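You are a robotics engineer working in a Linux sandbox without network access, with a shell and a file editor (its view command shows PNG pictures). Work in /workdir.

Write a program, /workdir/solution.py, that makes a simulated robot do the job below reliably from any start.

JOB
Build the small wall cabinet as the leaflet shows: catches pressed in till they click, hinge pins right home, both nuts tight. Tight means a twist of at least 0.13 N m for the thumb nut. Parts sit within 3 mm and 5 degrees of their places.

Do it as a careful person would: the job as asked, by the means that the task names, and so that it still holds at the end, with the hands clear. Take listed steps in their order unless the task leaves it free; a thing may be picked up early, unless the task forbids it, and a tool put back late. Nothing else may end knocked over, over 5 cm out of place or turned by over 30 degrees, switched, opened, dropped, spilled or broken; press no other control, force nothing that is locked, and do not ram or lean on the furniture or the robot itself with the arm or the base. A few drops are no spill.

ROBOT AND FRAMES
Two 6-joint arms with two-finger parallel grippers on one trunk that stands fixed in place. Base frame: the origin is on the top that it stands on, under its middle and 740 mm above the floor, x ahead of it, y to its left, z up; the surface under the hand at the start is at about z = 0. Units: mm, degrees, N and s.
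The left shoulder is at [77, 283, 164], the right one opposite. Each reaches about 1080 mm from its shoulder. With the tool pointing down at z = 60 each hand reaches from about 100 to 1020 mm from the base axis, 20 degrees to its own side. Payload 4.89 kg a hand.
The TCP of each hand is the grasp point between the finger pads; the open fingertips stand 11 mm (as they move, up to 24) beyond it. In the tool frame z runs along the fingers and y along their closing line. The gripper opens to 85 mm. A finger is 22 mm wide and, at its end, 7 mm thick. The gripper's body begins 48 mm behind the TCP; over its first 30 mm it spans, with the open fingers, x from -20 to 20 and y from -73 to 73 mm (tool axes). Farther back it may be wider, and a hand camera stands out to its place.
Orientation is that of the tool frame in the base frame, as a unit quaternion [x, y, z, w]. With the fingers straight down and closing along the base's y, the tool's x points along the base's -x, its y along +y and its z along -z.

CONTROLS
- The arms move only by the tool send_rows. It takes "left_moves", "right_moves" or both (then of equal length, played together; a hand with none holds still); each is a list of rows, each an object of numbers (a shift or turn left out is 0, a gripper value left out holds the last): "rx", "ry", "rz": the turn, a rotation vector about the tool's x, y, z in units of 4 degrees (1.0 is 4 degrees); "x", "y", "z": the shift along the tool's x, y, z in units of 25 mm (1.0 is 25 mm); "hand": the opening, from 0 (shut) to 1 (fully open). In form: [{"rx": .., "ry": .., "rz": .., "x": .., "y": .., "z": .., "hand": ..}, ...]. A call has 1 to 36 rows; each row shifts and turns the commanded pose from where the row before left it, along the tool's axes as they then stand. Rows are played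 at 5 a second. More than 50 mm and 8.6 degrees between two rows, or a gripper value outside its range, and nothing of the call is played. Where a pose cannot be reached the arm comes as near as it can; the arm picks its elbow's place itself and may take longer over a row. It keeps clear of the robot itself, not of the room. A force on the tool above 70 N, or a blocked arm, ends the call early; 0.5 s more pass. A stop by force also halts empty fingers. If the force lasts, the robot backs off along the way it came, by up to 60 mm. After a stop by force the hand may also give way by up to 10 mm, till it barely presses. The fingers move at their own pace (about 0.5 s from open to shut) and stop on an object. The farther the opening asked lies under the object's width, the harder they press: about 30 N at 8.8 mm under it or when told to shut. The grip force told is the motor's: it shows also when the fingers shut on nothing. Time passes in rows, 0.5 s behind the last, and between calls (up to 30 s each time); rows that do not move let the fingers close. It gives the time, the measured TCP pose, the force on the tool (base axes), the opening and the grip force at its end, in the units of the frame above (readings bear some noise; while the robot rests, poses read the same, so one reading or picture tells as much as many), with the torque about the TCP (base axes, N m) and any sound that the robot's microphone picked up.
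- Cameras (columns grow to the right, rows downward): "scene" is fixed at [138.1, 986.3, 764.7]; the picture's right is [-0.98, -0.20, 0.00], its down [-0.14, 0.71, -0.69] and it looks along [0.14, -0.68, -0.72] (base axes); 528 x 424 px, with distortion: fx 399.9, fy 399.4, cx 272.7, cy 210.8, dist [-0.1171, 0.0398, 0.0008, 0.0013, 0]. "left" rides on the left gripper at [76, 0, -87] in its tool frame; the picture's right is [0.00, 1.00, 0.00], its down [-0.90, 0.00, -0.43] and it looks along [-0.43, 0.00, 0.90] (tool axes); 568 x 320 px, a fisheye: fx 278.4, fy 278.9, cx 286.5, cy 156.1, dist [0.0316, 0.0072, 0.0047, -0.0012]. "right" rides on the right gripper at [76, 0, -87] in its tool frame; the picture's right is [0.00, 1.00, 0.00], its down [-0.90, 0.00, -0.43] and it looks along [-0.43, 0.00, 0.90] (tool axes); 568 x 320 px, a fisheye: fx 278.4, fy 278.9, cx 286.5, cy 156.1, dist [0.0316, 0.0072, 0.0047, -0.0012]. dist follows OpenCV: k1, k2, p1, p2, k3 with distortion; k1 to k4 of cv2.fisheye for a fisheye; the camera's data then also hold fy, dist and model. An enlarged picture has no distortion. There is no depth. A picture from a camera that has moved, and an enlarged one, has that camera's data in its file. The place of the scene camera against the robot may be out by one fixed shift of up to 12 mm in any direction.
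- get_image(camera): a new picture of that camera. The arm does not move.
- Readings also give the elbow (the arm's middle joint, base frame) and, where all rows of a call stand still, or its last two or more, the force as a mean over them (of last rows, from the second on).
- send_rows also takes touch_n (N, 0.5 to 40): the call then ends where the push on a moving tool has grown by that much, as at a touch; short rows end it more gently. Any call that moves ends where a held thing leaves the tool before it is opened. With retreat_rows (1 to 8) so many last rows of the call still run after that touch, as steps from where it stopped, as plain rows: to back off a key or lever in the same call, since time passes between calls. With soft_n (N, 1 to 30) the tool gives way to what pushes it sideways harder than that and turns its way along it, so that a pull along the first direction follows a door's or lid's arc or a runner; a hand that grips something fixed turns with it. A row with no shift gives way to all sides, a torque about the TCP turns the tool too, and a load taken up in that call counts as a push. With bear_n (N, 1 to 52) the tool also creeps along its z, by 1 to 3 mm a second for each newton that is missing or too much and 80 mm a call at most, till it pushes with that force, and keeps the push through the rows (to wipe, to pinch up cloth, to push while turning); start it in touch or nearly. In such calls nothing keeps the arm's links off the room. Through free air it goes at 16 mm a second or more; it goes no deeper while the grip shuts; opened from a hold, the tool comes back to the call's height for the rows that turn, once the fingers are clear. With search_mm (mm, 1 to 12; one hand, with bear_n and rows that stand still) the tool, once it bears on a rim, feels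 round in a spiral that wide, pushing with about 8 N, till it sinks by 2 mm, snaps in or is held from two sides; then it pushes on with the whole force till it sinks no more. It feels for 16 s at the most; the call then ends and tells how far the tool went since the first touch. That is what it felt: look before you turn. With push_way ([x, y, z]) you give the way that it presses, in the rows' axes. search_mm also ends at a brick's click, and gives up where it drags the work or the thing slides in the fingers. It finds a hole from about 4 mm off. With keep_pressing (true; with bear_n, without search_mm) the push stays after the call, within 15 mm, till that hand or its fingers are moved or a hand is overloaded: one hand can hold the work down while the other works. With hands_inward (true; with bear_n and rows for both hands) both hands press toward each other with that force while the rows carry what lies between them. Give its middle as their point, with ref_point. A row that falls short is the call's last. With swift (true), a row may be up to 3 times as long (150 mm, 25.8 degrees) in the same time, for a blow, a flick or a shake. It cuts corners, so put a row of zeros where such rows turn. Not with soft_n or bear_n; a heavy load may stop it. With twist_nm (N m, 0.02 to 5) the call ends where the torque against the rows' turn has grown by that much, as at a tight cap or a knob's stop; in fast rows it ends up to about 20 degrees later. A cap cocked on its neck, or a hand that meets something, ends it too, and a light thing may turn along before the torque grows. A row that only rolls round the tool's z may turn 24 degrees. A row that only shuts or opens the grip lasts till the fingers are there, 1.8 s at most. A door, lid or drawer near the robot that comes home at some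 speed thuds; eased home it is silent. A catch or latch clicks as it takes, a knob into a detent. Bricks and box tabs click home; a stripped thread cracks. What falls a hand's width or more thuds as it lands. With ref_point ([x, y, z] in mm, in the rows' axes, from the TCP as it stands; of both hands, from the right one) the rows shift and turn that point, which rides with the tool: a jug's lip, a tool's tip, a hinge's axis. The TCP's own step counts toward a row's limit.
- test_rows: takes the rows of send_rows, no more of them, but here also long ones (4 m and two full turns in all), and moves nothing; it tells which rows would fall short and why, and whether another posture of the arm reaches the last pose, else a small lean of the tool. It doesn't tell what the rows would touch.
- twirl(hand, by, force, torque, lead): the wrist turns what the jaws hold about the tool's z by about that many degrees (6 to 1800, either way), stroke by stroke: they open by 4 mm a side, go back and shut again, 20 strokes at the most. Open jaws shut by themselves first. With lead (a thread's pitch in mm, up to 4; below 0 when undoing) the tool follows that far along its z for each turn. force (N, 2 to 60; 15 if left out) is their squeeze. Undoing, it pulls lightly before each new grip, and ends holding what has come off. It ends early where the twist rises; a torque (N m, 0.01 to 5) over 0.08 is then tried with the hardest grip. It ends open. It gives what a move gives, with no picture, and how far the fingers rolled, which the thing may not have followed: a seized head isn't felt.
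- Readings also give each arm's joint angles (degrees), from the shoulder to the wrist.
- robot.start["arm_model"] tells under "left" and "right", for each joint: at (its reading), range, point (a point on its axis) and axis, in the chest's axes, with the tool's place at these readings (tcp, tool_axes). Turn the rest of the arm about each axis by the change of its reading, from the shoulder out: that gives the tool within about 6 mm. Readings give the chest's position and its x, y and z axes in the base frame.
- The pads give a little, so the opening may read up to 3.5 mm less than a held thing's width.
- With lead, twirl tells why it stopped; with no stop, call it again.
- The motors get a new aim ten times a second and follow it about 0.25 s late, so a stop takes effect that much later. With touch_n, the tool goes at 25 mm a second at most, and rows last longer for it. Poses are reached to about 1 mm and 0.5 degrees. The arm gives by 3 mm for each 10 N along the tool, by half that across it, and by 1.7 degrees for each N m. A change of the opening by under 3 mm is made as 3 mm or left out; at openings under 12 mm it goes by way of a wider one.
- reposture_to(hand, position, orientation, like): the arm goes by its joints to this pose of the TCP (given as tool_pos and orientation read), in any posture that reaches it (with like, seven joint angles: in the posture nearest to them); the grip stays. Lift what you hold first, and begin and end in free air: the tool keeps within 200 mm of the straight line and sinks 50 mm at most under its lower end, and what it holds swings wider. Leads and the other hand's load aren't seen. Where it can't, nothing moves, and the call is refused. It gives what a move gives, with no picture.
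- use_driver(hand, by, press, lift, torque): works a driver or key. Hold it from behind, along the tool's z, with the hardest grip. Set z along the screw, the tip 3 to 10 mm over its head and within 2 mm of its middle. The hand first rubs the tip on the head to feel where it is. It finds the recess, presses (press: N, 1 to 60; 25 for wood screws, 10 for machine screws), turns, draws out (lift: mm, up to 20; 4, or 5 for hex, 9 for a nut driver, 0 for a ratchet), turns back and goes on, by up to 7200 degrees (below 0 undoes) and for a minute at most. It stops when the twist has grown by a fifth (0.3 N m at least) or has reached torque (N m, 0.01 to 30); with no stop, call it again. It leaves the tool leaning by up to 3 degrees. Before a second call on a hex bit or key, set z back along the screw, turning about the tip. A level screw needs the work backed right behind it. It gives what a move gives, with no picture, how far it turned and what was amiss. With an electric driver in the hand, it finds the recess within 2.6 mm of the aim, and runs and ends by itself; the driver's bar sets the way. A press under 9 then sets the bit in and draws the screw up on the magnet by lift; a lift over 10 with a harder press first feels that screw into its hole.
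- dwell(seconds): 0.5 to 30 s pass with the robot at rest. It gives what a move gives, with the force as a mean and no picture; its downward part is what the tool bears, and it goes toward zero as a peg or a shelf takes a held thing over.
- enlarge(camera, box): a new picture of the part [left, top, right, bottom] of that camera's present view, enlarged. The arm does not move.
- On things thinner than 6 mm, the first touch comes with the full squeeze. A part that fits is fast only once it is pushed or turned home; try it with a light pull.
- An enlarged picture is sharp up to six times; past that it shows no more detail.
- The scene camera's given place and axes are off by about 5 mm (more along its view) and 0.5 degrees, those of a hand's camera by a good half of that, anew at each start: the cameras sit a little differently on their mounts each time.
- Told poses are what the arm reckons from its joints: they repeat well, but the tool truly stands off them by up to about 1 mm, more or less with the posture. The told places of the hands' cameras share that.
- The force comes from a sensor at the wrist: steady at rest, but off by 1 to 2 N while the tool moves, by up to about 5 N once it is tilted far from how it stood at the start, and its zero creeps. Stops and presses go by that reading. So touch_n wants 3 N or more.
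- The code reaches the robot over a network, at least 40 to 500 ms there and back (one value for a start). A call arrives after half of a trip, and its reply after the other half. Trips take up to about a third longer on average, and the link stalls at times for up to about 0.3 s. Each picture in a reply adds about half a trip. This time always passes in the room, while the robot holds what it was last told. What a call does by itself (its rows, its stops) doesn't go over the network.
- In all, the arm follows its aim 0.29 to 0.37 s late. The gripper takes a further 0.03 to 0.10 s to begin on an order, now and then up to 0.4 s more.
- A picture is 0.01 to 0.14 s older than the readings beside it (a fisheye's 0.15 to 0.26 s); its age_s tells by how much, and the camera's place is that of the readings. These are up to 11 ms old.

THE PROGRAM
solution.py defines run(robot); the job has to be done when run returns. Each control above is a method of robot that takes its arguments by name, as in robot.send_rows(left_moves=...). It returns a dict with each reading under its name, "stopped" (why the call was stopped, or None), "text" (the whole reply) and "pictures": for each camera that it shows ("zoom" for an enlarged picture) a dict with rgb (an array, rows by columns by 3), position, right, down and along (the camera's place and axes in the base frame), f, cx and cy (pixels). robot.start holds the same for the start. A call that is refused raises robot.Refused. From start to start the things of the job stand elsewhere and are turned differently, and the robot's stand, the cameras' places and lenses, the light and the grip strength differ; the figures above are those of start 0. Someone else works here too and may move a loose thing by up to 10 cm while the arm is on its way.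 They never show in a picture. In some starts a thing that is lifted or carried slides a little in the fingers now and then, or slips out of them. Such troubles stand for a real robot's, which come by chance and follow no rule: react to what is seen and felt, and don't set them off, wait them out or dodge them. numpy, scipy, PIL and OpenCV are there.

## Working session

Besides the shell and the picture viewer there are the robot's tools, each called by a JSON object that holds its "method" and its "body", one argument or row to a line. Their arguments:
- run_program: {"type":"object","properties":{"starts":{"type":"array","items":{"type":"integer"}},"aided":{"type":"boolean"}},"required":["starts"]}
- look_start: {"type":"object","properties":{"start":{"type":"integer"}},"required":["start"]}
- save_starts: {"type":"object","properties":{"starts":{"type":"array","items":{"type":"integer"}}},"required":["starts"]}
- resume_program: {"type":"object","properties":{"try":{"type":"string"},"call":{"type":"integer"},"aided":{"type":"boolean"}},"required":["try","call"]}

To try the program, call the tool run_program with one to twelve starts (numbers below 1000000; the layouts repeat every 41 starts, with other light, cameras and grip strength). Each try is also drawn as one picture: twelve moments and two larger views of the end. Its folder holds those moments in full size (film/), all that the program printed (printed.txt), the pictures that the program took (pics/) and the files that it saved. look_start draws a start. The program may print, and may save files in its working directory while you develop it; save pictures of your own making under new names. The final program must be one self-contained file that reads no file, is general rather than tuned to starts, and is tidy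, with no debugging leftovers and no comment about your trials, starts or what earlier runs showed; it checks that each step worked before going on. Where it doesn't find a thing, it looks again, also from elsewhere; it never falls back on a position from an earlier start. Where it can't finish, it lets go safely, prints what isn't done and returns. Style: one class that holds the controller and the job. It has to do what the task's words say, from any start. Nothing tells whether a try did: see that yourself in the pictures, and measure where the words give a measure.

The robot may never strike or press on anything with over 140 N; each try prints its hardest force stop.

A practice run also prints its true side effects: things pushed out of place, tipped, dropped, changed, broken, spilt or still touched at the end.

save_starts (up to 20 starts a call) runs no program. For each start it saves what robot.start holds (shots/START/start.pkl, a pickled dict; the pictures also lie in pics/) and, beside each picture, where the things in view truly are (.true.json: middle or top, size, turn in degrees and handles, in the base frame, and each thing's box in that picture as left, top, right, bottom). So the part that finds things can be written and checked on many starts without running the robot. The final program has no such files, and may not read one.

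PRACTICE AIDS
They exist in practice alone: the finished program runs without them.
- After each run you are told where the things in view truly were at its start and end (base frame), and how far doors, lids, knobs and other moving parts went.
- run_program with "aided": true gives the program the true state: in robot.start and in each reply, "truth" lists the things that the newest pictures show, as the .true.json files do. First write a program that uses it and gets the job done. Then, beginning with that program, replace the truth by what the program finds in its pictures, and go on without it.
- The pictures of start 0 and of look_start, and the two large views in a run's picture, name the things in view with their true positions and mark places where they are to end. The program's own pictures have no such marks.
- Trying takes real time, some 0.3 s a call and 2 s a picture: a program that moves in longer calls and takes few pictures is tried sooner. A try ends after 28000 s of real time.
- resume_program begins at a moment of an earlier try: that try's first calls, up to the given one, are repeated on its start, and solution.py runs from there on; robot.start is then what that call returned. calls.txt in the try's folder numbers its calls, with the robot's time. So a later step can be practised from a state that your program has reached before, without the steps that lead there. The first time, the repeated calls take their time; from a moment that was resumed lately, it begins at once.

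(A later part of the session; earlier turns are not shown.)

```bash
cd /workdir && ls && wc -l src/* && cat src/10_head.py src/15_shapes.py src/20_motion.py
```

```text
ba.py
build.sh
caps.pkl
core.py
dbg.py
dev.py
dev0.py
drops.py
e1.py
e2.py
e3.py
e4.py
e5.py
e6.py
e7.py
e8.py
ed.py
exp.py
kall.sh
kplot.py
ksim.py
layouts.pkl
lg.sh
ls_shots.py
mkexp.py
mont.py
mounts.pkl
o1.txt
o2.txt
off.py
pb.py
pb2.py
pb3.py
pb4.py
pics
rec.pkl
rp.py
runs
shots
show.py
solution.py
src
src_bak_023
start0
t.py
t10.py
t11.py
t12.py
t13.py
t14.py
t15.py
t16.py
t17.py
t2.py
t3.py
t4.py
t5.py
t6.py
t7.py
t8.py
t9.py
tools.py
view
x_cam.pkl
x_drop.py
x_probe.py
x_skip.py
x_tool.pkl
z.py
  104 src/10_head.py
  328 src/15_shapes.py
  280 src/20_motion.py
   33 src/30_vision.py
  145 src/35_fit.py
  273 src/40_find.py
  301 src/50_handle.py
  222 src/60_job.py
   27 src/70_run.py
    4 src/90_main.py
 1717 total
"""Builds the small wall cabinet with two arms and their hand cameras.

Lengths are in mm, angles in degrees. Poses are 4 x 4 matrices in the base frame.
"""
from contextlib import contextmanager
from functools import lru_cache
from itertools import islice, product
from types import SimpleNamespace

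import cv2
import numpy as np
from scipy.ndimage import gaussian_filter1d
from scipy.spatial.distance import cdist
from scipy.spatial.transform import Rotation

HANDS = ("left", "right")
SIDE = {"left": 1, "right": -1}
OTHER = {"left": "right", "right": "left"}
UP = np.array([0.0, 0.0, 1.0])

# The cabinet in its own frame: x along its length, hinges towards -y, z from the table.
RIM, FLOOR = 85.0, 6.0
GROOVES = (-46.0, 46.0)
NOTCHES = (-108.0, -13.0, 79.0)
NOTCH_FLOOR = 70.0
BLOCKS = ((113.0, 88.0), (-75.0, 88.0))
BLOCK_TOP = 70.5
HINGE_Y, HINGE_Z = -117.0, 85.5
# The door in its own frame: the cabinet's axes, z from its underside.
DOOR_THICK, STUD_TOP = 12.0, 48.0
STUDS = ((-48.0, 90.0), (48.0, 90.0))


def shift(x=0.0, y=0.0, z=0.0):
    T = np.eye(4)
    T[:3, 3] = x, y, z
    return T


def spin(vector):
    """The turn by a rotation vector in degrees."""
    T = np.eye(4)
    T[:3, :3] = Rotation.from_rotvec(vector, degrees=True).as_matrix()
    return T


def frame(point, yaw=0.0):
    return shift(*point) @ spin(UP * yaw)


def inv(T):
    out = np.eye(4)
    out[:3, :3] = T[:3, :3].T
    out[:3, 3] = -T[:3, :3].T @ T[:3, 3]
    return out


def at(T, points):
    return np.asarray(points, float) @ T[:3, :3].T + T[:3, 3]


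def yaw_of(T):
    return np.degrees(np.arctan2(T[1, 0], T[0, 0]))


def turn_between(A, B):
    """The rotation vector from A to B, in A's axes."""
    return Rotation.from_matrix(A[:3, :3].T @ B[:3, :3]).as_rotvec(degrees=True)


def wrap(angle):
    return (angle + 180.0) % 360.0 - 180.0


def norm(v):
    return np.linalg.norm(v, axis=-1)


def unit(v):
    return v / np.maximum(norm(v), 1e-9)[..., None]


def beads(a, b, radius, count):
    """Balls (x, y, z, radius) in a row."""
    return np.c_[np.linspace(a, b, count), np.full(count, float(radius))]


def fingertip(width):
    """How far the fingertips stand beyond the TCP at an opening."""
    return np.sqrt(57.06 ** 2 - (width / 2 - 5.0) ** 2) - 32.85


DOWN = spin((0, 180, 0))
LIE = spin((0, 90, 0))
MOUNT = shift(76, 0, -87) @ spin((0, -25.5, 0)) @ spin((0, 0, 90))
MAST = beads((-10, 0, 20), (-200, 0, 800), 35, 24)
SLACK = 11.0
PARKING = (75.0, 120.0, 160.0)
# Where the hands look from: first round, and for what is still missing then.
VIEWS = ((("left", (450, 600, 400), 0), ("left", (430, 230, 400), 0), ("left", (330, 520, 380), -80),
          ("left", (260, 170, 380), -100), ("right", (400, -170, 400), 0), ("right", (400, -560, 380), 0),
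          ("right", (300, -380, 380), 60), ("right", (240, -20, 380), 100)),
         (("right", (170, 30, 260), 100), ("right", (200, 290, 260), 80), ("left", (290, 560, 260), -100),
          ("left", (420, 800, 400), 0)))


# An outline is an array of edge points: place, direction of the edge, direction to its brighter side.

def line(a, b, bright, step=3.0):
    a, b = np.asarray(a, float), np.asarray(b, float)
    count = max(1, int(norm(b - a) / step))
    points = a + (b - a) * ((np.arange(count) + 0.5) / count)[:, None]
    return np.c_[points, np.tile(np.r_[unit(b - a), bright], (count, 1))]


def circle(centre, radius, bright, count=24):
    """A level circle that is brighter outside (1) or inside (-1)."""
    angles = np.linspace(0, 2 * np.pi, count, endpoint=False)
    out = np.c_[np.cos(angles), np.sin(angles), np.zeros(count)]
    return np.c_[np.asarray(centre, float) + radius * out, np.cross(UP, out), bright * out]


def oblong(x, y, z, step=3.0):
    """A bright level face with its corners at plus and minus x and y."""
    return np.vstack([line((-x + 1, s * y, z), (x - 1, s * y, z), (0, -s, 0), step) for s in (1, -1)]
                     + [line((s * x, -y + 1, z), (s * x, y - 1, z), (-s, 0, 0), min(step, y / 8)) for s in (1, -1)])


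def flanks(eye, radius, low, high, bright, step=1.5):
    """The two sides of a cylinder round the z axis, as seen from the eye."""
    towards = np.r_[eye[:2], 0] / max(norm(eye[:2]), radius * 1.01)
    cosine = radius / max(norm(eye[:2]), radius * 1.01)
    outs = [cosine * towards + s * np.sqrt(1 - cosine ** 2) * np.cross(UP, towards) for s in (1, -1)]
    return np.vstack([line(radius * out + low * UP, radius * out + high * UP, bright * out, step) for out in outs])


def end_arc(eye, radius, z, facing, bright, count=24):
    """The part of a cylinder's end (facing up: 1, down: -1) that borders on the background."""
    edges = circle((0, 0, z), radius, 1, count)
    side_seen = ((eye - edges[:, :3]) * edges[:, 6:]).sum(1) > 0
    edges[:, 6:] = bright * (edges[:, 6:] + facing * UP)
    return edges[side_seen != ((eye[2] - z) * facing > 0)]


def moved(T, edges):
    return np.c_[at(T, edges[:, :3]), edges[:, 3:6] @ T[:3, :3].T, edges[:, 6:] @ T[:3, :3].T]


def cabinet_outline(eye):
    edges = []
    for s in (1, -1):
        edges += [line((s * 150, -107, RIM), (s * 150, 107, RIM), (-s, 0, 0)),
                  line((-90, s * 110, RIM), (90, s * 110, RIM), (0, -s, 0)),
                  line((s * 138, -94, RIM), (s * 138, -6, RIM), (s, 0, 0)),
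                  line((s * 138, 94, RIM), (s * 138, 6, RIM), (s, 0, 0))]
        for a, b in ((-135, -115), (-101, -52), (-40, -20), (-6, 40), (52, 72), (86, 135)):
            edges.append(line((a, s * 98, RIM), (b, s * 98, RIM), (0, s, 0)))
        for k in (1, -1):
            for x in [x + k * 3.4 for x in GROOVES] + [x + k * 4.4 for x in NOTCHES]:
                edges.append(line((x, s * 99.5, RIM), (x, s * 101.5, RIM), (k, 0, 0), 1))
            edges.append(line((s * 139.5, k * 3.4, RIM), (s * 141.5, k * 3.4, RIM), (0, k, 0), 1))
    return np.vstack(edges)


def finger_outline(width):
    """The fingertips in the tool frame, as the hand's camera sees them against a bright ground."""
    tip, half, edges = fingertip(width) + 0.1, width / 2, []
    for s in (1, -1):
        edges += [line((8.5, s * (half + 1), tip), (8.5, s * (half + 5.5), tip), (0, 0, 1), 0.4),
                  line((10.7, s * (half + 6.6), tip - 6), (10.7, s * (half + 6.6), tip - 14), (0, s, 0), 0.7),
                  line((6, s * half, tip), (-6, s * half, tip), (0, -s, 0), 1.0)]
    return np.vstack(edges)


def lying(outline):
    """The outline of a round part, with its z axis laid along x."""
    return placed_at(LIE, outline)


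def door_outline(eye):
    return oblong(150, 110, DOOR_THICK, 4.0)


def panelled_outline(eye):
    return np.vstack([door_outline(eye), oblong(110, 70, DOOR_THICK, 4.0) * (1, 1, 1, 1, 1, 1, -1, -1, -1)])


def face_outline(eye):
    """The same without the edges that a glimpse of the door's narrow side blurs."""
    edges = panelled_outline(eye)
    outside = ((edges[:, :3] - eye) * edges[:, 6:]).sum(1) / max(eye[2] - DOOR_THICK, 1)
    panel = (np.abs(edges[:, :2]) < (120, 80)).all(1)
    return edges[panel | (outside < -0.01) | (outside > 0.25)]


def placed_at(T, outline):
    """An outline that stands at T in another frame."""
    return lambda eye: moved(T, outline(at(inv(T), eye)))


def knuckle_outline(spans, z):
    """Bright hinge knuckles that reach over these spans of x, on either side."""
    return lambda eye: np.vstack([moved(shift(s * (a + b) / 2, HINGE_Y, z), oblong((b - a) / 2, 4, 4, 1.0))
                                  for a, b in spans for s in (1, -1)])


def corner_outline(side):
    """The door's edges at a hinge, from the hinge's middle."""
    beside = [line((s * 13, 7, 11.5), (s * 25, 7, 11.5), (0, 1, 0), 0.6) for s in (1, -1)]
    return np.vstack([*beside, line((side * 26, 9, 11.5), (side * 26, 90, 11.5), (-side, 0, 0), 1.5)])


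def barrel_outline(eye):
    """The gleam on the cabinet's two knuckles of a hinge."""
    return np.vstack([moved(shift(s * 19, 0, 5.5), oblong(7, 3, 0, 1.0)) for s in (1, -1)])


def barrel_ends(eye):
    ends = lying(lambda eye: np.vstack([end_arc(eye, 6.4, s * 26, s, -1, 90) for s in (1, -1)]))(eye)
    return ends[(np.abs(ends[:, 1]) < 3) & (ends[:, 2] > 0)]


def leaflet_outline(eye):
    return np.vstack([line((0, -207, 0), (0, 207, 0), (1, 0, 0), 6.0),
                      *(line((2, s * 210, 0), (40, s * 210, 0), (0, -s, 0), 2.0) for s in (1, -1))])


def block_outline(eye):
    return circle((0, 0, 0), 4.3, 1, 40)


def shelf_outline(eye):
    edges = oblong(102, 3, 36)
    slot = [line((s * 3.4, -2, 36), (s * 3.4, 2, 36), (s, 0, 0), 0.8) for s in (1, -1)]
    return np.vstack([edges[np.abs(edges[:, 0]) > 5], *slot])


def divider_outline(eye):
    return oblong(142, 3, 29)


def bar_outline(eye):
    return np.vstack([oblong(80, 8, 4), circle((48, 0, 4), 3.7, 1, 12), circle((-48, 0, 4), 3.7, 1, 12)])


def rail_outline(eye):
    return np.vstack([flanks(eye, 4, -101, 101, -1, 3.0), *(end_arc(eye, 4, s * 102.5, s, -1, 32) for s in (1, -1))])


def pin_outline(eye):
    """Its tip is towards z."""
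    shoulder = end_arc(eye, 6, -15.5, 1, -1, 36)
    return np.vstack([flanks(eye, 6, -32.8, -16.5, -1), flanks(eye, 2.5, -12, 29, -1), end_arc(eye, 5.4, -34.65, -1, -1),
                      end_arc(eye, 1, 35.5, 1, -1, 16),
                      shoulder[np.abs(np.cross(unit(eye * (1, 1, 0)), shoulder[:, :3])[:, 2]) > 3]])


def catch_outline(eye):
    """Its magnet is towards z."""
    return np.vstack([flanks(eye, 7, -2, 9, 1, 0.8), flanks(eye, 4, -9.3, -5, 1, 0.8), end_arc(eye, 3.3, -10.5, -1, 1, 16),
                      end_arc(eye, 7, 9.5, 1, 1, 32)])


def magnet_outline(eye):
    return circle((0, 0, 10.5), 5.9, -1, 36)


def stud_outline(eye):
    return flanks(eye, 2.9, DOOR_THICK + 4, STUD_TOP - 2, 1, 1.0)


def gripped_board(length, top):
    """The top edge of a board on both sides of the fingers, against any ground."""
    return lambda eye: np.vstack([line((a * 16, b * 3, top), (a * (length - 1), b * 3, top), (0, 0, 0), 2.0)
                                  for a in (1, -1) for b in (1, -1)]
                                 + [line((a * length, -2.4, top), (a * length, 2.4, top), (0, 0, 0), 0.3) for a in (1, -1)])


def gripped_spacer(eye):
    return np.vstack([circle((0, 0, 10), 7, 0, 32), circle((0, 0, 10), 3.3, 0, 20), end_arc(eye, 6.95, -10, -1, 0, 48)])


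def gripped_nut(eye):
    return end_arc(eye, 9.8, -8.5, -1, 0, 64)


def gripped_catch(eye):
    return circle((0, 0, 9.5), 7, 0, 48)


def spacer_outline(eye):
    return np.vstack([circle((0, 0, 10), 7, -1, 32), circle((0, 0, 10), 3.3, 1, 20)])


def nut_outline(eye):
    return circle((0, 0, 6.5), 8.8, -1, 36)


def lightness(rgb):
    return rgb.mean(-1)


def greenness(rgb):
    return rgb @ np.float32([-0.5, 2, -1])


def redness(rgb):
    return 200 * (rgb[..., 0] - rgb[..., 1]) / (rgb[..., 0] + rgb[..., 1] + 20)


def yellowness(rgb):
    return rgb[..., 0] - rgb[..., 2]


def is_gold(colours):
    body = np.mean(colours([(x, y, 4) for x in range(-32, -17, 2) for y in (-3.5, -2, 0, 2, 3.5)]), 0)
    grounds = [np.median(colours([(x, y, -14) for x in range(-10, 20, 5)]), 0) for y in (-15, 15)]
    return body[2] < 0.55 * body[0] and all(yellowness(body) > yellowness(ground) + 35 for ground in grounds) \
        and any(ground[2] > 0.6 * ground[0] for ground in grounds)


def is_magnet(colours):
    disc, rim = (np.median(lightness(colours(circle((0, 0, 10), r, 1)[:, :3]))) for r in (2.5, 6.7))
    around = np.median(lightness(colours(circle((0, 0, 0), 15, 1)[:, :3])))
    return disc > 1.7 * rim and rim < 1.15 * around


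def is_black(colours):
    body = np.median(colours(circle((-3, 0, 3), 3, 1)[:, :3]), 0)
    ground = colours(circle((0, 0, -6), 17, 1)[:, :3])
    return body.max() < 125 and np.mean(greenness(ground) > 1.3 * greenness(body) + 2) > 0.7


def is_domed(colours):
    middle, edge = (np.median(lightness(colours(circle((0, 0, 8), r, 1)[:, :3]))) for r in (1.5, 5.2))
    return middle > 0.7 * edge


def box(half, centre=(0, 0, 0), turn=(0, 0, 0)):
    return shift(*centre) @ spin(turn), np.array(half, float)


def from_above(tips, width, x=0.0, lean=0.0):
    """A grasp: the tool in the part's frame, shut to `width` along y with the middle of its tips at (x, 0, tips)."""
    return shift(x, 0, tips) @ spin((0, lean, 0)) @ DOWN @ shift(z=-fingertip(width)), width


def leaning(bottom, width, x=0.0, leans=(20, -20, 35, -35, 50, -50)):
    """Grasps with a leaning tool, the lower corner of its tips just above the part's bottom."""
    return [from_above(bottom + 1 + 11 * abs(np.sin(a)), width, x - 7 * np.cos(a) * np.sign(a), np.degrees(a))
            for a in np.radians(leans)]


def turned(grasps, turns, x=0.0):
    """The grasps, turned about the vertical and shifted along x."""
    return [(shift(x) @ S @ T, width) for T, width in grasps for S in turns]


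def kind(outline, shade, heights, boxes, turn=180, step=2.5, scale=2.0, least=0.6, looks=None, count=1,
         pitch=0.0, grasps=(), makeshift=(), alike=(np.eye(4),), fine=None, gripped=None):
    """What a kind of thing looks like, where it may lie, how big it is and how it is taken."""
    return SimpleNamespace(**locals())


HALF_TURN = [spin(UP * yaw) for yaw in (0, 180)]
ROUND = [spin(UP * yaw) for yaw in range(0, 360, 15)]
ROLLS = [spin((roll, 0, 0)) for roll in (0, 18, -18, 33, -33)]
KINDS = {
    "cabinet": kind(cabinet_outline, lightness, (0.0,),
                    [box((150, 110, 3), (0, 0, 3))] + [box((11, 10, 6), (x, y, BLOCK_TOP - 6)) for x, y in BLOCKS]
                    + [part for s in (1, -1) for part in (box((6, 110, RIM / 2), (s * 144, 0, RIM / 2)),
                                                          box((150, 6, RIM / 2), (0, s * 104, RIM / 2)),
                                                          box((26, 6.5, 6.5), (s * 124, HINGE_Y, HINGE_Z)))],
                    step=2.0, scale=3.0, least=0.58),
    "door": kind(door_outline, lightness, (30.0,),
                 [box((150, 110, 6), (0, 0, 6))] + [box((3, 3, 18), (x, y, 30)) for x, y in STUDS]
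                 + [box((11, 6.5, 6.5), (s * 124, HINGE_Y, 0.5)) for s in (1, -1)], scale=3.5, least=0.55,
                 fine=face_outline,
                 grasps=[grasp for x, y in STUDS for grasp in turned(
< truncated lines 462-513 >
....reshape(np.meshgrid(*[(-1, 1)] * 3), (3, -1)).T
    return np.vstack([at(centre, signs * (half + (margin, margin, 0))) for centre, half in KINDS[name].boxes])

class CabinetBuilder:
    """The controller of both arms, and the job."""

    def __init__(self, robot):
        self.robot = robot
        self.state = robot.start
        self.mount = {hand: MOUNT for hand in HANDS}
        self.held = {hand: None for hand in HANDS}
        self.things = []
        self.cabinet = None
        self.bare_places = np.zeros((0, 3))
        self.clutter = np.array([[0.0, 0.0, -1000.0, 0.0]])
        self.mistaken = []
        self.hindered = []
        self.calibrated = set()
        arms = np.vstack([self.arm_balls(hand, self.pose(hand)) for hand in HANDS])
        self.wall = max((arms[:, 0] + arms[:, 3]).max() + 14, 700)
        pictures, model = robot.start["pictures"], robot.start["arm_model"]
        self.lens = {hand: pictures[hand] for hand in HANDS}
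        told = [np.array(model[hand]["tool_axes"]).T @ MOUNT[:3, :3] for hand in HANDS]
        seen = [self.camera_axes(pictures[hand]) for hand in HANDS]
        self.axes_fix = Rotation.from_matrix([a @ b.T for a, b in zip(told, seen)]).mean().as_matrix()

    # ------------------------------------------------------------------ readings

    def call(self, name, **arguments):
        reply = getattr(self.robot, name)(**arguments)
        if "clock" in reply:
            self.state = reply
        return reply

    def pose(self, hand):
        T = shift(*self.state[hand + "_tool_pos"])
        T[:3, :3] = Rotation.from_quat(self.state[hand + "_orientation"]).as_matrix()
        return T

    def width(self, hand):
        return self.state[hand + "_gripper_width"]

    def force(self, hand):
        return np.array(self.state[hand + "_contact_force"])

    def torque(self, hand):
        return np.array(self.state[hand + "_ft_torque"])

    # ------------------------------------------------------------------ reach and clearance

    @staticmethod
    def joints(hand, T):
        """The joint angles and the links (as balls) of an arm with its tool at T; None out of reach."""
        mirror = np.array([1.0, SIDE[hand], 1.0])
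        tool_x, tool_z = T[:3, 0] * mirror, T[:3, 2] * mirror
        base = np.array([60.0, 420.0, 164.0])
        wrist3 = T[:3, 3] * mirror - 241.8 * tool_z
        out = wrist3 - base
        radius = np.hypot(out[0], out[1])
        if radius < 140:
            return None
        heading = np.arctan2(out[1], out[0]) + np.arcsin(134 / radius)
        ahead = np.array([np.cos(heading), np.sin(heading), 0.0])
        inward = np.array([ahead[1], -ahead[0], 0.0])
        in_plane = np.hypot(tool_z @ ahead, tool_z[2])
        axis = (tool_z @ ahead * UP - tool_z[2] * ahead) / max(in_plane, 1e-6)
        wrist2 = wrist3 - 100 * axis
        far, high = (wrist2 - base) @ ahead, wrist2[2] - base[2]
        cosine = (far ** 2 + high ** 2 - 425 ** 2 - 392 ** 2) / (2 * 425 * 392)
        if abs(cosine) > 1:
            return None
        bend = np.arccos(cosine)
        lean = np.arctan2(far, high) - np.arctan2(392 * np.sin(bend), 425 + 392 * cosine)
        q = np.degrees([-heading, lean, bend, lean + bend - np.arctan2(axis @ ahead, axis[2]) + np.pi / 2,
                        np.arctan2(in_plane, tool_z @ inward),
                        np.arctan2(tool_x @ np.cross(tool_z, axis), -tool_x @ axis)])
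        q[3] = (q[3] + 76) % 360 - 76
        if (q < (-168, -93, 8, -63, 12, -173)).any() or (q > (168, 110, 162.5, 270, 168, 173)).any():
            return None
        elbow = base + 425 * (np.sin(lean) * ahead + np.cos(lean) * UP)
        wrist1 = wrist2 - 127 * inward
        inner = np.vstack([beads(base - 150 * UP, base, 62, 5), beads(base + 35 * inward, base + 138 * inward, 60, 4),
                           beads(base + 138 * inward + (elbow - base) * 0.15, elbow + 138 * inward, 50, 10)])
        middle = np.vstack([beads(elbow + 138 * inward, elbow, 60, 3), beads(elbow, wrist1, 42, 9)])
        outer = np.vstack([beads(wrist1, wrist2, 42, 4), beads(wrist2, wrist3, 42, 3),
                           beads(wrist3 - 15 * tool_z, wrist3 + 100 * tool_z, 40, 4)])
        for balls in (inner, middle, outer):
            balls[:, :3] *= mirror
        return q, inner, middle, outer

    @staticmethod
    @lru_cache(64)
    def gripper_balls(width):
        """The gripper and its camera in the tool frame."""
        tip, half = fingertip(width), width / 2
        balls = [[0, 0, -72, 26], [0, 0, -100, 37], [0, 0, -128, 38], [55, 0, -120, 20],
                 [81, 10, -98, 19], [81, -10, -98, 19]]
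        for s in (1, -1):
            balls += [[x, s * (half + 3.3), tip - z, 3.4] for x in (-7.6, 0, 7.6) for z in (3.4, 10, 17)]
            balls += [[x, s * (half + 6), tip - 25, 7.5] for x in (-4, 4)]
            balls += [[x, s * (half + 12), tip - 40, 11] for x in (-4, 4)]
            balls += [[0, s * (half + 19), tip - 54, 14], [0, s * (0.5 * half + 36), -47, 14],
                      [0, s * (0.25 * half + 48), -65, 14], [0, s * 34, -75, 20]]
        return np.array(balls, float)

    def hand_balls(self, hand, T, width=None):
        """The gripper at T with what it holds."""
        balls, thing = self.gripper_balls(self.width(hand) if width is None else width), self.held[hand]
        if thing is not None:
            balls = np.vstack([balls, np.c_[at(thing.in_hand, filling(thing.name)[:, :3]), filling(thing.name)[:, 3]]])
        return np.c_[at(T, balls[:, :3]), balls[:, 3]]

    def links(self, hand, T, margin):
        """The forearm and the wrist as balls, with a margin round them."""
        arm = self.joints(hand, T)
        return np.zeros((0, 4)) if arm is None else np.vstack(arm[2:]) + (0, 0, 0, margin)

    def arm_balls(self, hand, T, width=None):
        return np.vstack([self.links(hand, T, 10), self.hand_balls(hand, T, width)])

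    @staticmethod
    def gap(a, b):
        return (cdist(a[:, :3], b[:, :3]) - a[:, None, 3] - b[None, :, 3]).min()

    def robot_gap(self, hand, T, width=None, other=None):
        """The least distance of the hand at T from the robot itself, the other hand being at `other`."""
        arm = self.joints(hand, T)
        if arm is None:
            return -np.inf
        moving = np.vstack([arm[3], self.hand_balls(hand, T, width)])
        least = min(self.gap(moving, arm[1]), 4 * (165 - arm[0][2]))
        moving = np.vstack([moving, arm[2], arm[1][-8:]])
        least = min(least, self.gap(moving, MAST))
        other = self.pose(OTHER[hand]) if other is None else other
        rest = self.joints(OTHER[hand], other)
        if rest is not None:
            least = min(least, self.gap(moving, np.vstack([*rest[1:], self.hand_balls(OTHER[hand], other)])))
        return least

    def clearance(self, balls, ignore=()):
        """The least distance of balls from the wall and the known things."""
        boxes = [(thing.pose @ centre, half) for thing in self.things for centre, half in KINDS[thing.name].boxes
                 if not any(thing is other for other in (*ignore, *self.held.values()))]
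        least = (self.wall - balls[:, 0] - balls[:, 3]).min()
        if boxes:
            centres, halves = (np.array(column) for column in zip(*boxes))
            outside = np.abs((balls[:, :3] - centres[:, None, :3, 3]) @ centres[:, :3, :3]) - halves[:, None]
            least = min(least, (norm(np.maximum(outside, 0)) + np.minimum(outside.max(2), 0) - balls[:, 3]).min())
        return least

    def room_gap(self, hand, T, width=None):
        """The least distance of the arm with its hand at T from the table and the known things."""
        balls = self.arm_balls(hand, T, width)
        return min(self.clearance(balls), (balls[:, 2] - balls[:, 3]).min())

    # ------------------------------------------------------------------ motion

    @staticmethod
    def rows_along(poses, step=48.0, turn=8.4):
        rows = []
        for A, B in zip(poses, poses[1:]):
            way, rotation = B[:3, 3] - A[:3, 3], turn_between(A, B)
            count = int(max(norm(way) / step, norm(rotation) / turn)) + 1
            for i in range(count):
                axes = (A @ spin(rotation * i / count))[:3, :3]
                values = np.r_[axes.T @ way / 25, rotation / 4] / count
                rows.append(dict(zip(("x", "y", "z", "rx", "ry", "rz"), values.tolist())))
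        return rows

    def send(self, hand, rows, **options):
        """Plays rows, and gives the last reply."""
        for first in range(0, len(rows), 36):
            reply = self.call("send_rows", **{hand + "_moves": rows[first:first + 36]}, **options)
            self.check_load(hand)
            if reply["stopped"] or "out of reach" in reply["text"]:
                break
        return reply

    def move(self, hand, *poses, step=48.0, turn=8.4, rest=0, opening=None, **options):
        """Goes through the poses in straight lines and stands still for `rest` rows."""
        rows = self.rows_along([self.pose(hand), *poses], step, turn) + [{} for _ in range(rest)]
        if opening is not None:
            rows[0]["hand"] = opening / 85
        return self.send(hand, rows, **options)

    def slide(self, hand, way, **options):
        """Shifts the tool by a vector in the base frame."""
        return self.move(hand, shift(*way) @ self.pose(hand), **options)

    def grip(self, hand, opening):
        return self.send(hand, [{"hand": opening / 85}])

    @staticmethod
    def arcs(hand, A, B):
        """The ways from A to B round the arm's base, for each way of turning the wrist."""
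        base = np.array([60.0, 420.0 * SIDE[hand]])

        def coordinates(T):
            out = T[:2, 3] - base
            axis = np.cross(-UP, T[:3, 2])
            tilt = unit(axis) * np.degrees(np.arctan2(norm(axis), -T[2, 2]))
            return np.r_[np.arctan2(out[1], out[0]), norm(out), T[2, 3], yaw_of(spin(-tilt) @ T @ DOWN), tilt]

        a, b = coordinates(A), coordinates(B)
        short = wrap(b[3] - a[3])
        for roll in (short, short - np.copysign(360, short)):
            change = b - a
            change[3] = roll
            length = np.hypot(change[0] * max(a[1], b[1]), norm(change[1:3]))
            count = int(max(length / 46, np.hypot(roll, norm(change[4:])) / 8.2)) + 1
            steps = [a + change * i / count for i in range(1, count + 1)]
            yield [shift(*base + c[1] * np.array([np.cos(c[0]), np.sin(c[0])]), c[2]) @ spin(c[4:])
                   @ spin(UP * c[3]) @ DOWN for c in steps]

    def way_is_clear(self, hand, poses, width, margin):
        last = self.joints(hand, self.pose(hand))
        for T in poses:
            arm = self.joints(hand, T)
            if arm is None or (last is not None and np.abs(arm[0] - last[0]).max() > 90):
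                return False
            last = arm
        return all(self.robot_gap(hand, T, width) > margin and self.room_gap(hand, T, width) > 12 for T in poses)

    def ways(self, hand, goal, width):
        """Ways to the goal that are clear of what is known: up, round the base and down. Low ones first."""
        start = self.pose(hand)
        base = np.array([60.0, 420.0 * SIDE[hand]])
        for margin, rise in product((32.0, 10.0), (0, 40, 90, 160, 240)):
            height = max(start[2, 3], goal[2, 3]) + rise
            A, B = shift(z=height - start[2, 3]) @ start, shift(z=height - goal[2, 3]) @ goal
            easy = [shift(*unit(T[:2, 3] - base) * (np.clip(norm(T[:2, 3] - base), 430, 700) - norm(T[:2, 3] - base)))
                    @ T for T in (A, B)]
            swing = np.diff([np.degrees(np.arctan2(*(T[:2, 3] - base)[::-1])) for T in (A, B)])[0]
            swung = frame((*base, 0), swing) @ shift(*-base)
            for stops in ([A, B], [A, *easy, B], [A, swung @ A, B], [A, inv(swung) @ B, B]):
                legs = [list(self.arcs(hand, P, Q)) for P, Q in zip(stops, stops[1:])]
                for choice in (0, 1):
                    across = [T for i, leg in enumerate(legs) for T in leg[choice if i == len(legs) // 2 else 0]]
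                    if self.way_is_clear(hand, across, width, margin):
                        yield [T for T, wanted in ((A, height > start[2, 3] + 1),) if wanted] + across \
                            + [T for T, wanted in ((goal, height > goal[2, 3] + 1),) if wanted]

    def travel(self, hand, goal, then=(), opening=None, rest=3, step=48.0, turn=8.4):
        """Takes the hand through free air to a pose from which it can go on to `then`. Gives what hinders, if anything."""
        width = self.width(hand) if opening is None else max(opening, self.width(hand))
        verdict = "the other arm or a thing"
        for way in islice(self.ways(hand, goal, width), 4):
            outline = self.rows_along([self.pose(hand), *way[len(way) // 28::len(way) // 28 + 1], goal, *then], 2000, 170)
            verdict = self.call("test_rows", **{hand + "_moves": outline})["text"]
            if "every row is in reach" in verdict:
                if self.move(hand, *way, step=step, turn=turn, rest=rest, opening=opening)["stopped"]:
                    raise RuntimeError("the hand met something on its way")
                return None if norm(self.pose(hand)[:3, 3] - goal[:3, 3]) < 12 else self.state["text"]
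        return verdict

    def parked(self, hand, heading=75.0):
        """A pose out of the other hand's way, the arm pointing `heading` degrees to its own side."""
        side = SIDE[hand]
        return frame((60, 420 * side, 340), heading * side) @ shift(450, -134 * side, 0) @ DOWN

    def park(self, hand, heading=75.0, **options):
        goal = self.parked(hand, heading)
        return norm(self.pose(hand)[:3, 3] - goal[:3, 3]) < 20 or not self.travel(hand, goal, **{"rest": 0, **options})

    def parkings(self, hand, poses):
        """The headings at which the other arm had best park while the hand is at these poses."""
        rooms = {}
        for heading in PARKING:
            place = self.parked(OTHER[hand], heading)
            there = norm((place - self.pose(OTHER[hand]))[:3, 3]) < 20
            rooms[heading] = min(*(self.robot_gap(hand, T, other=place) for T in poses), 60) + there
        return [heading for heading in sorted(PARKING, key=lambda heading: -rooms[heading])[:2] if rooms[heading] >= 0]

    def go(self, hand, goal, then=(), **options):
        """Travels to a pose, the other arm making room first. False if it cannot be done."""
        for heading in self.parkings(hand, (goal, *then)):
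            if not self.park(OTHER[hand], heading) and self.robot_gap(hand, goal) < 60 and self.park(hand, **options):
                self.park(OTHER[hand], heading)
            hindrance = self.travel(hand, goal, then, **options)
            if hindrance is None or "other arm" not in hindrance:
                return hindrance is None
        return False
```

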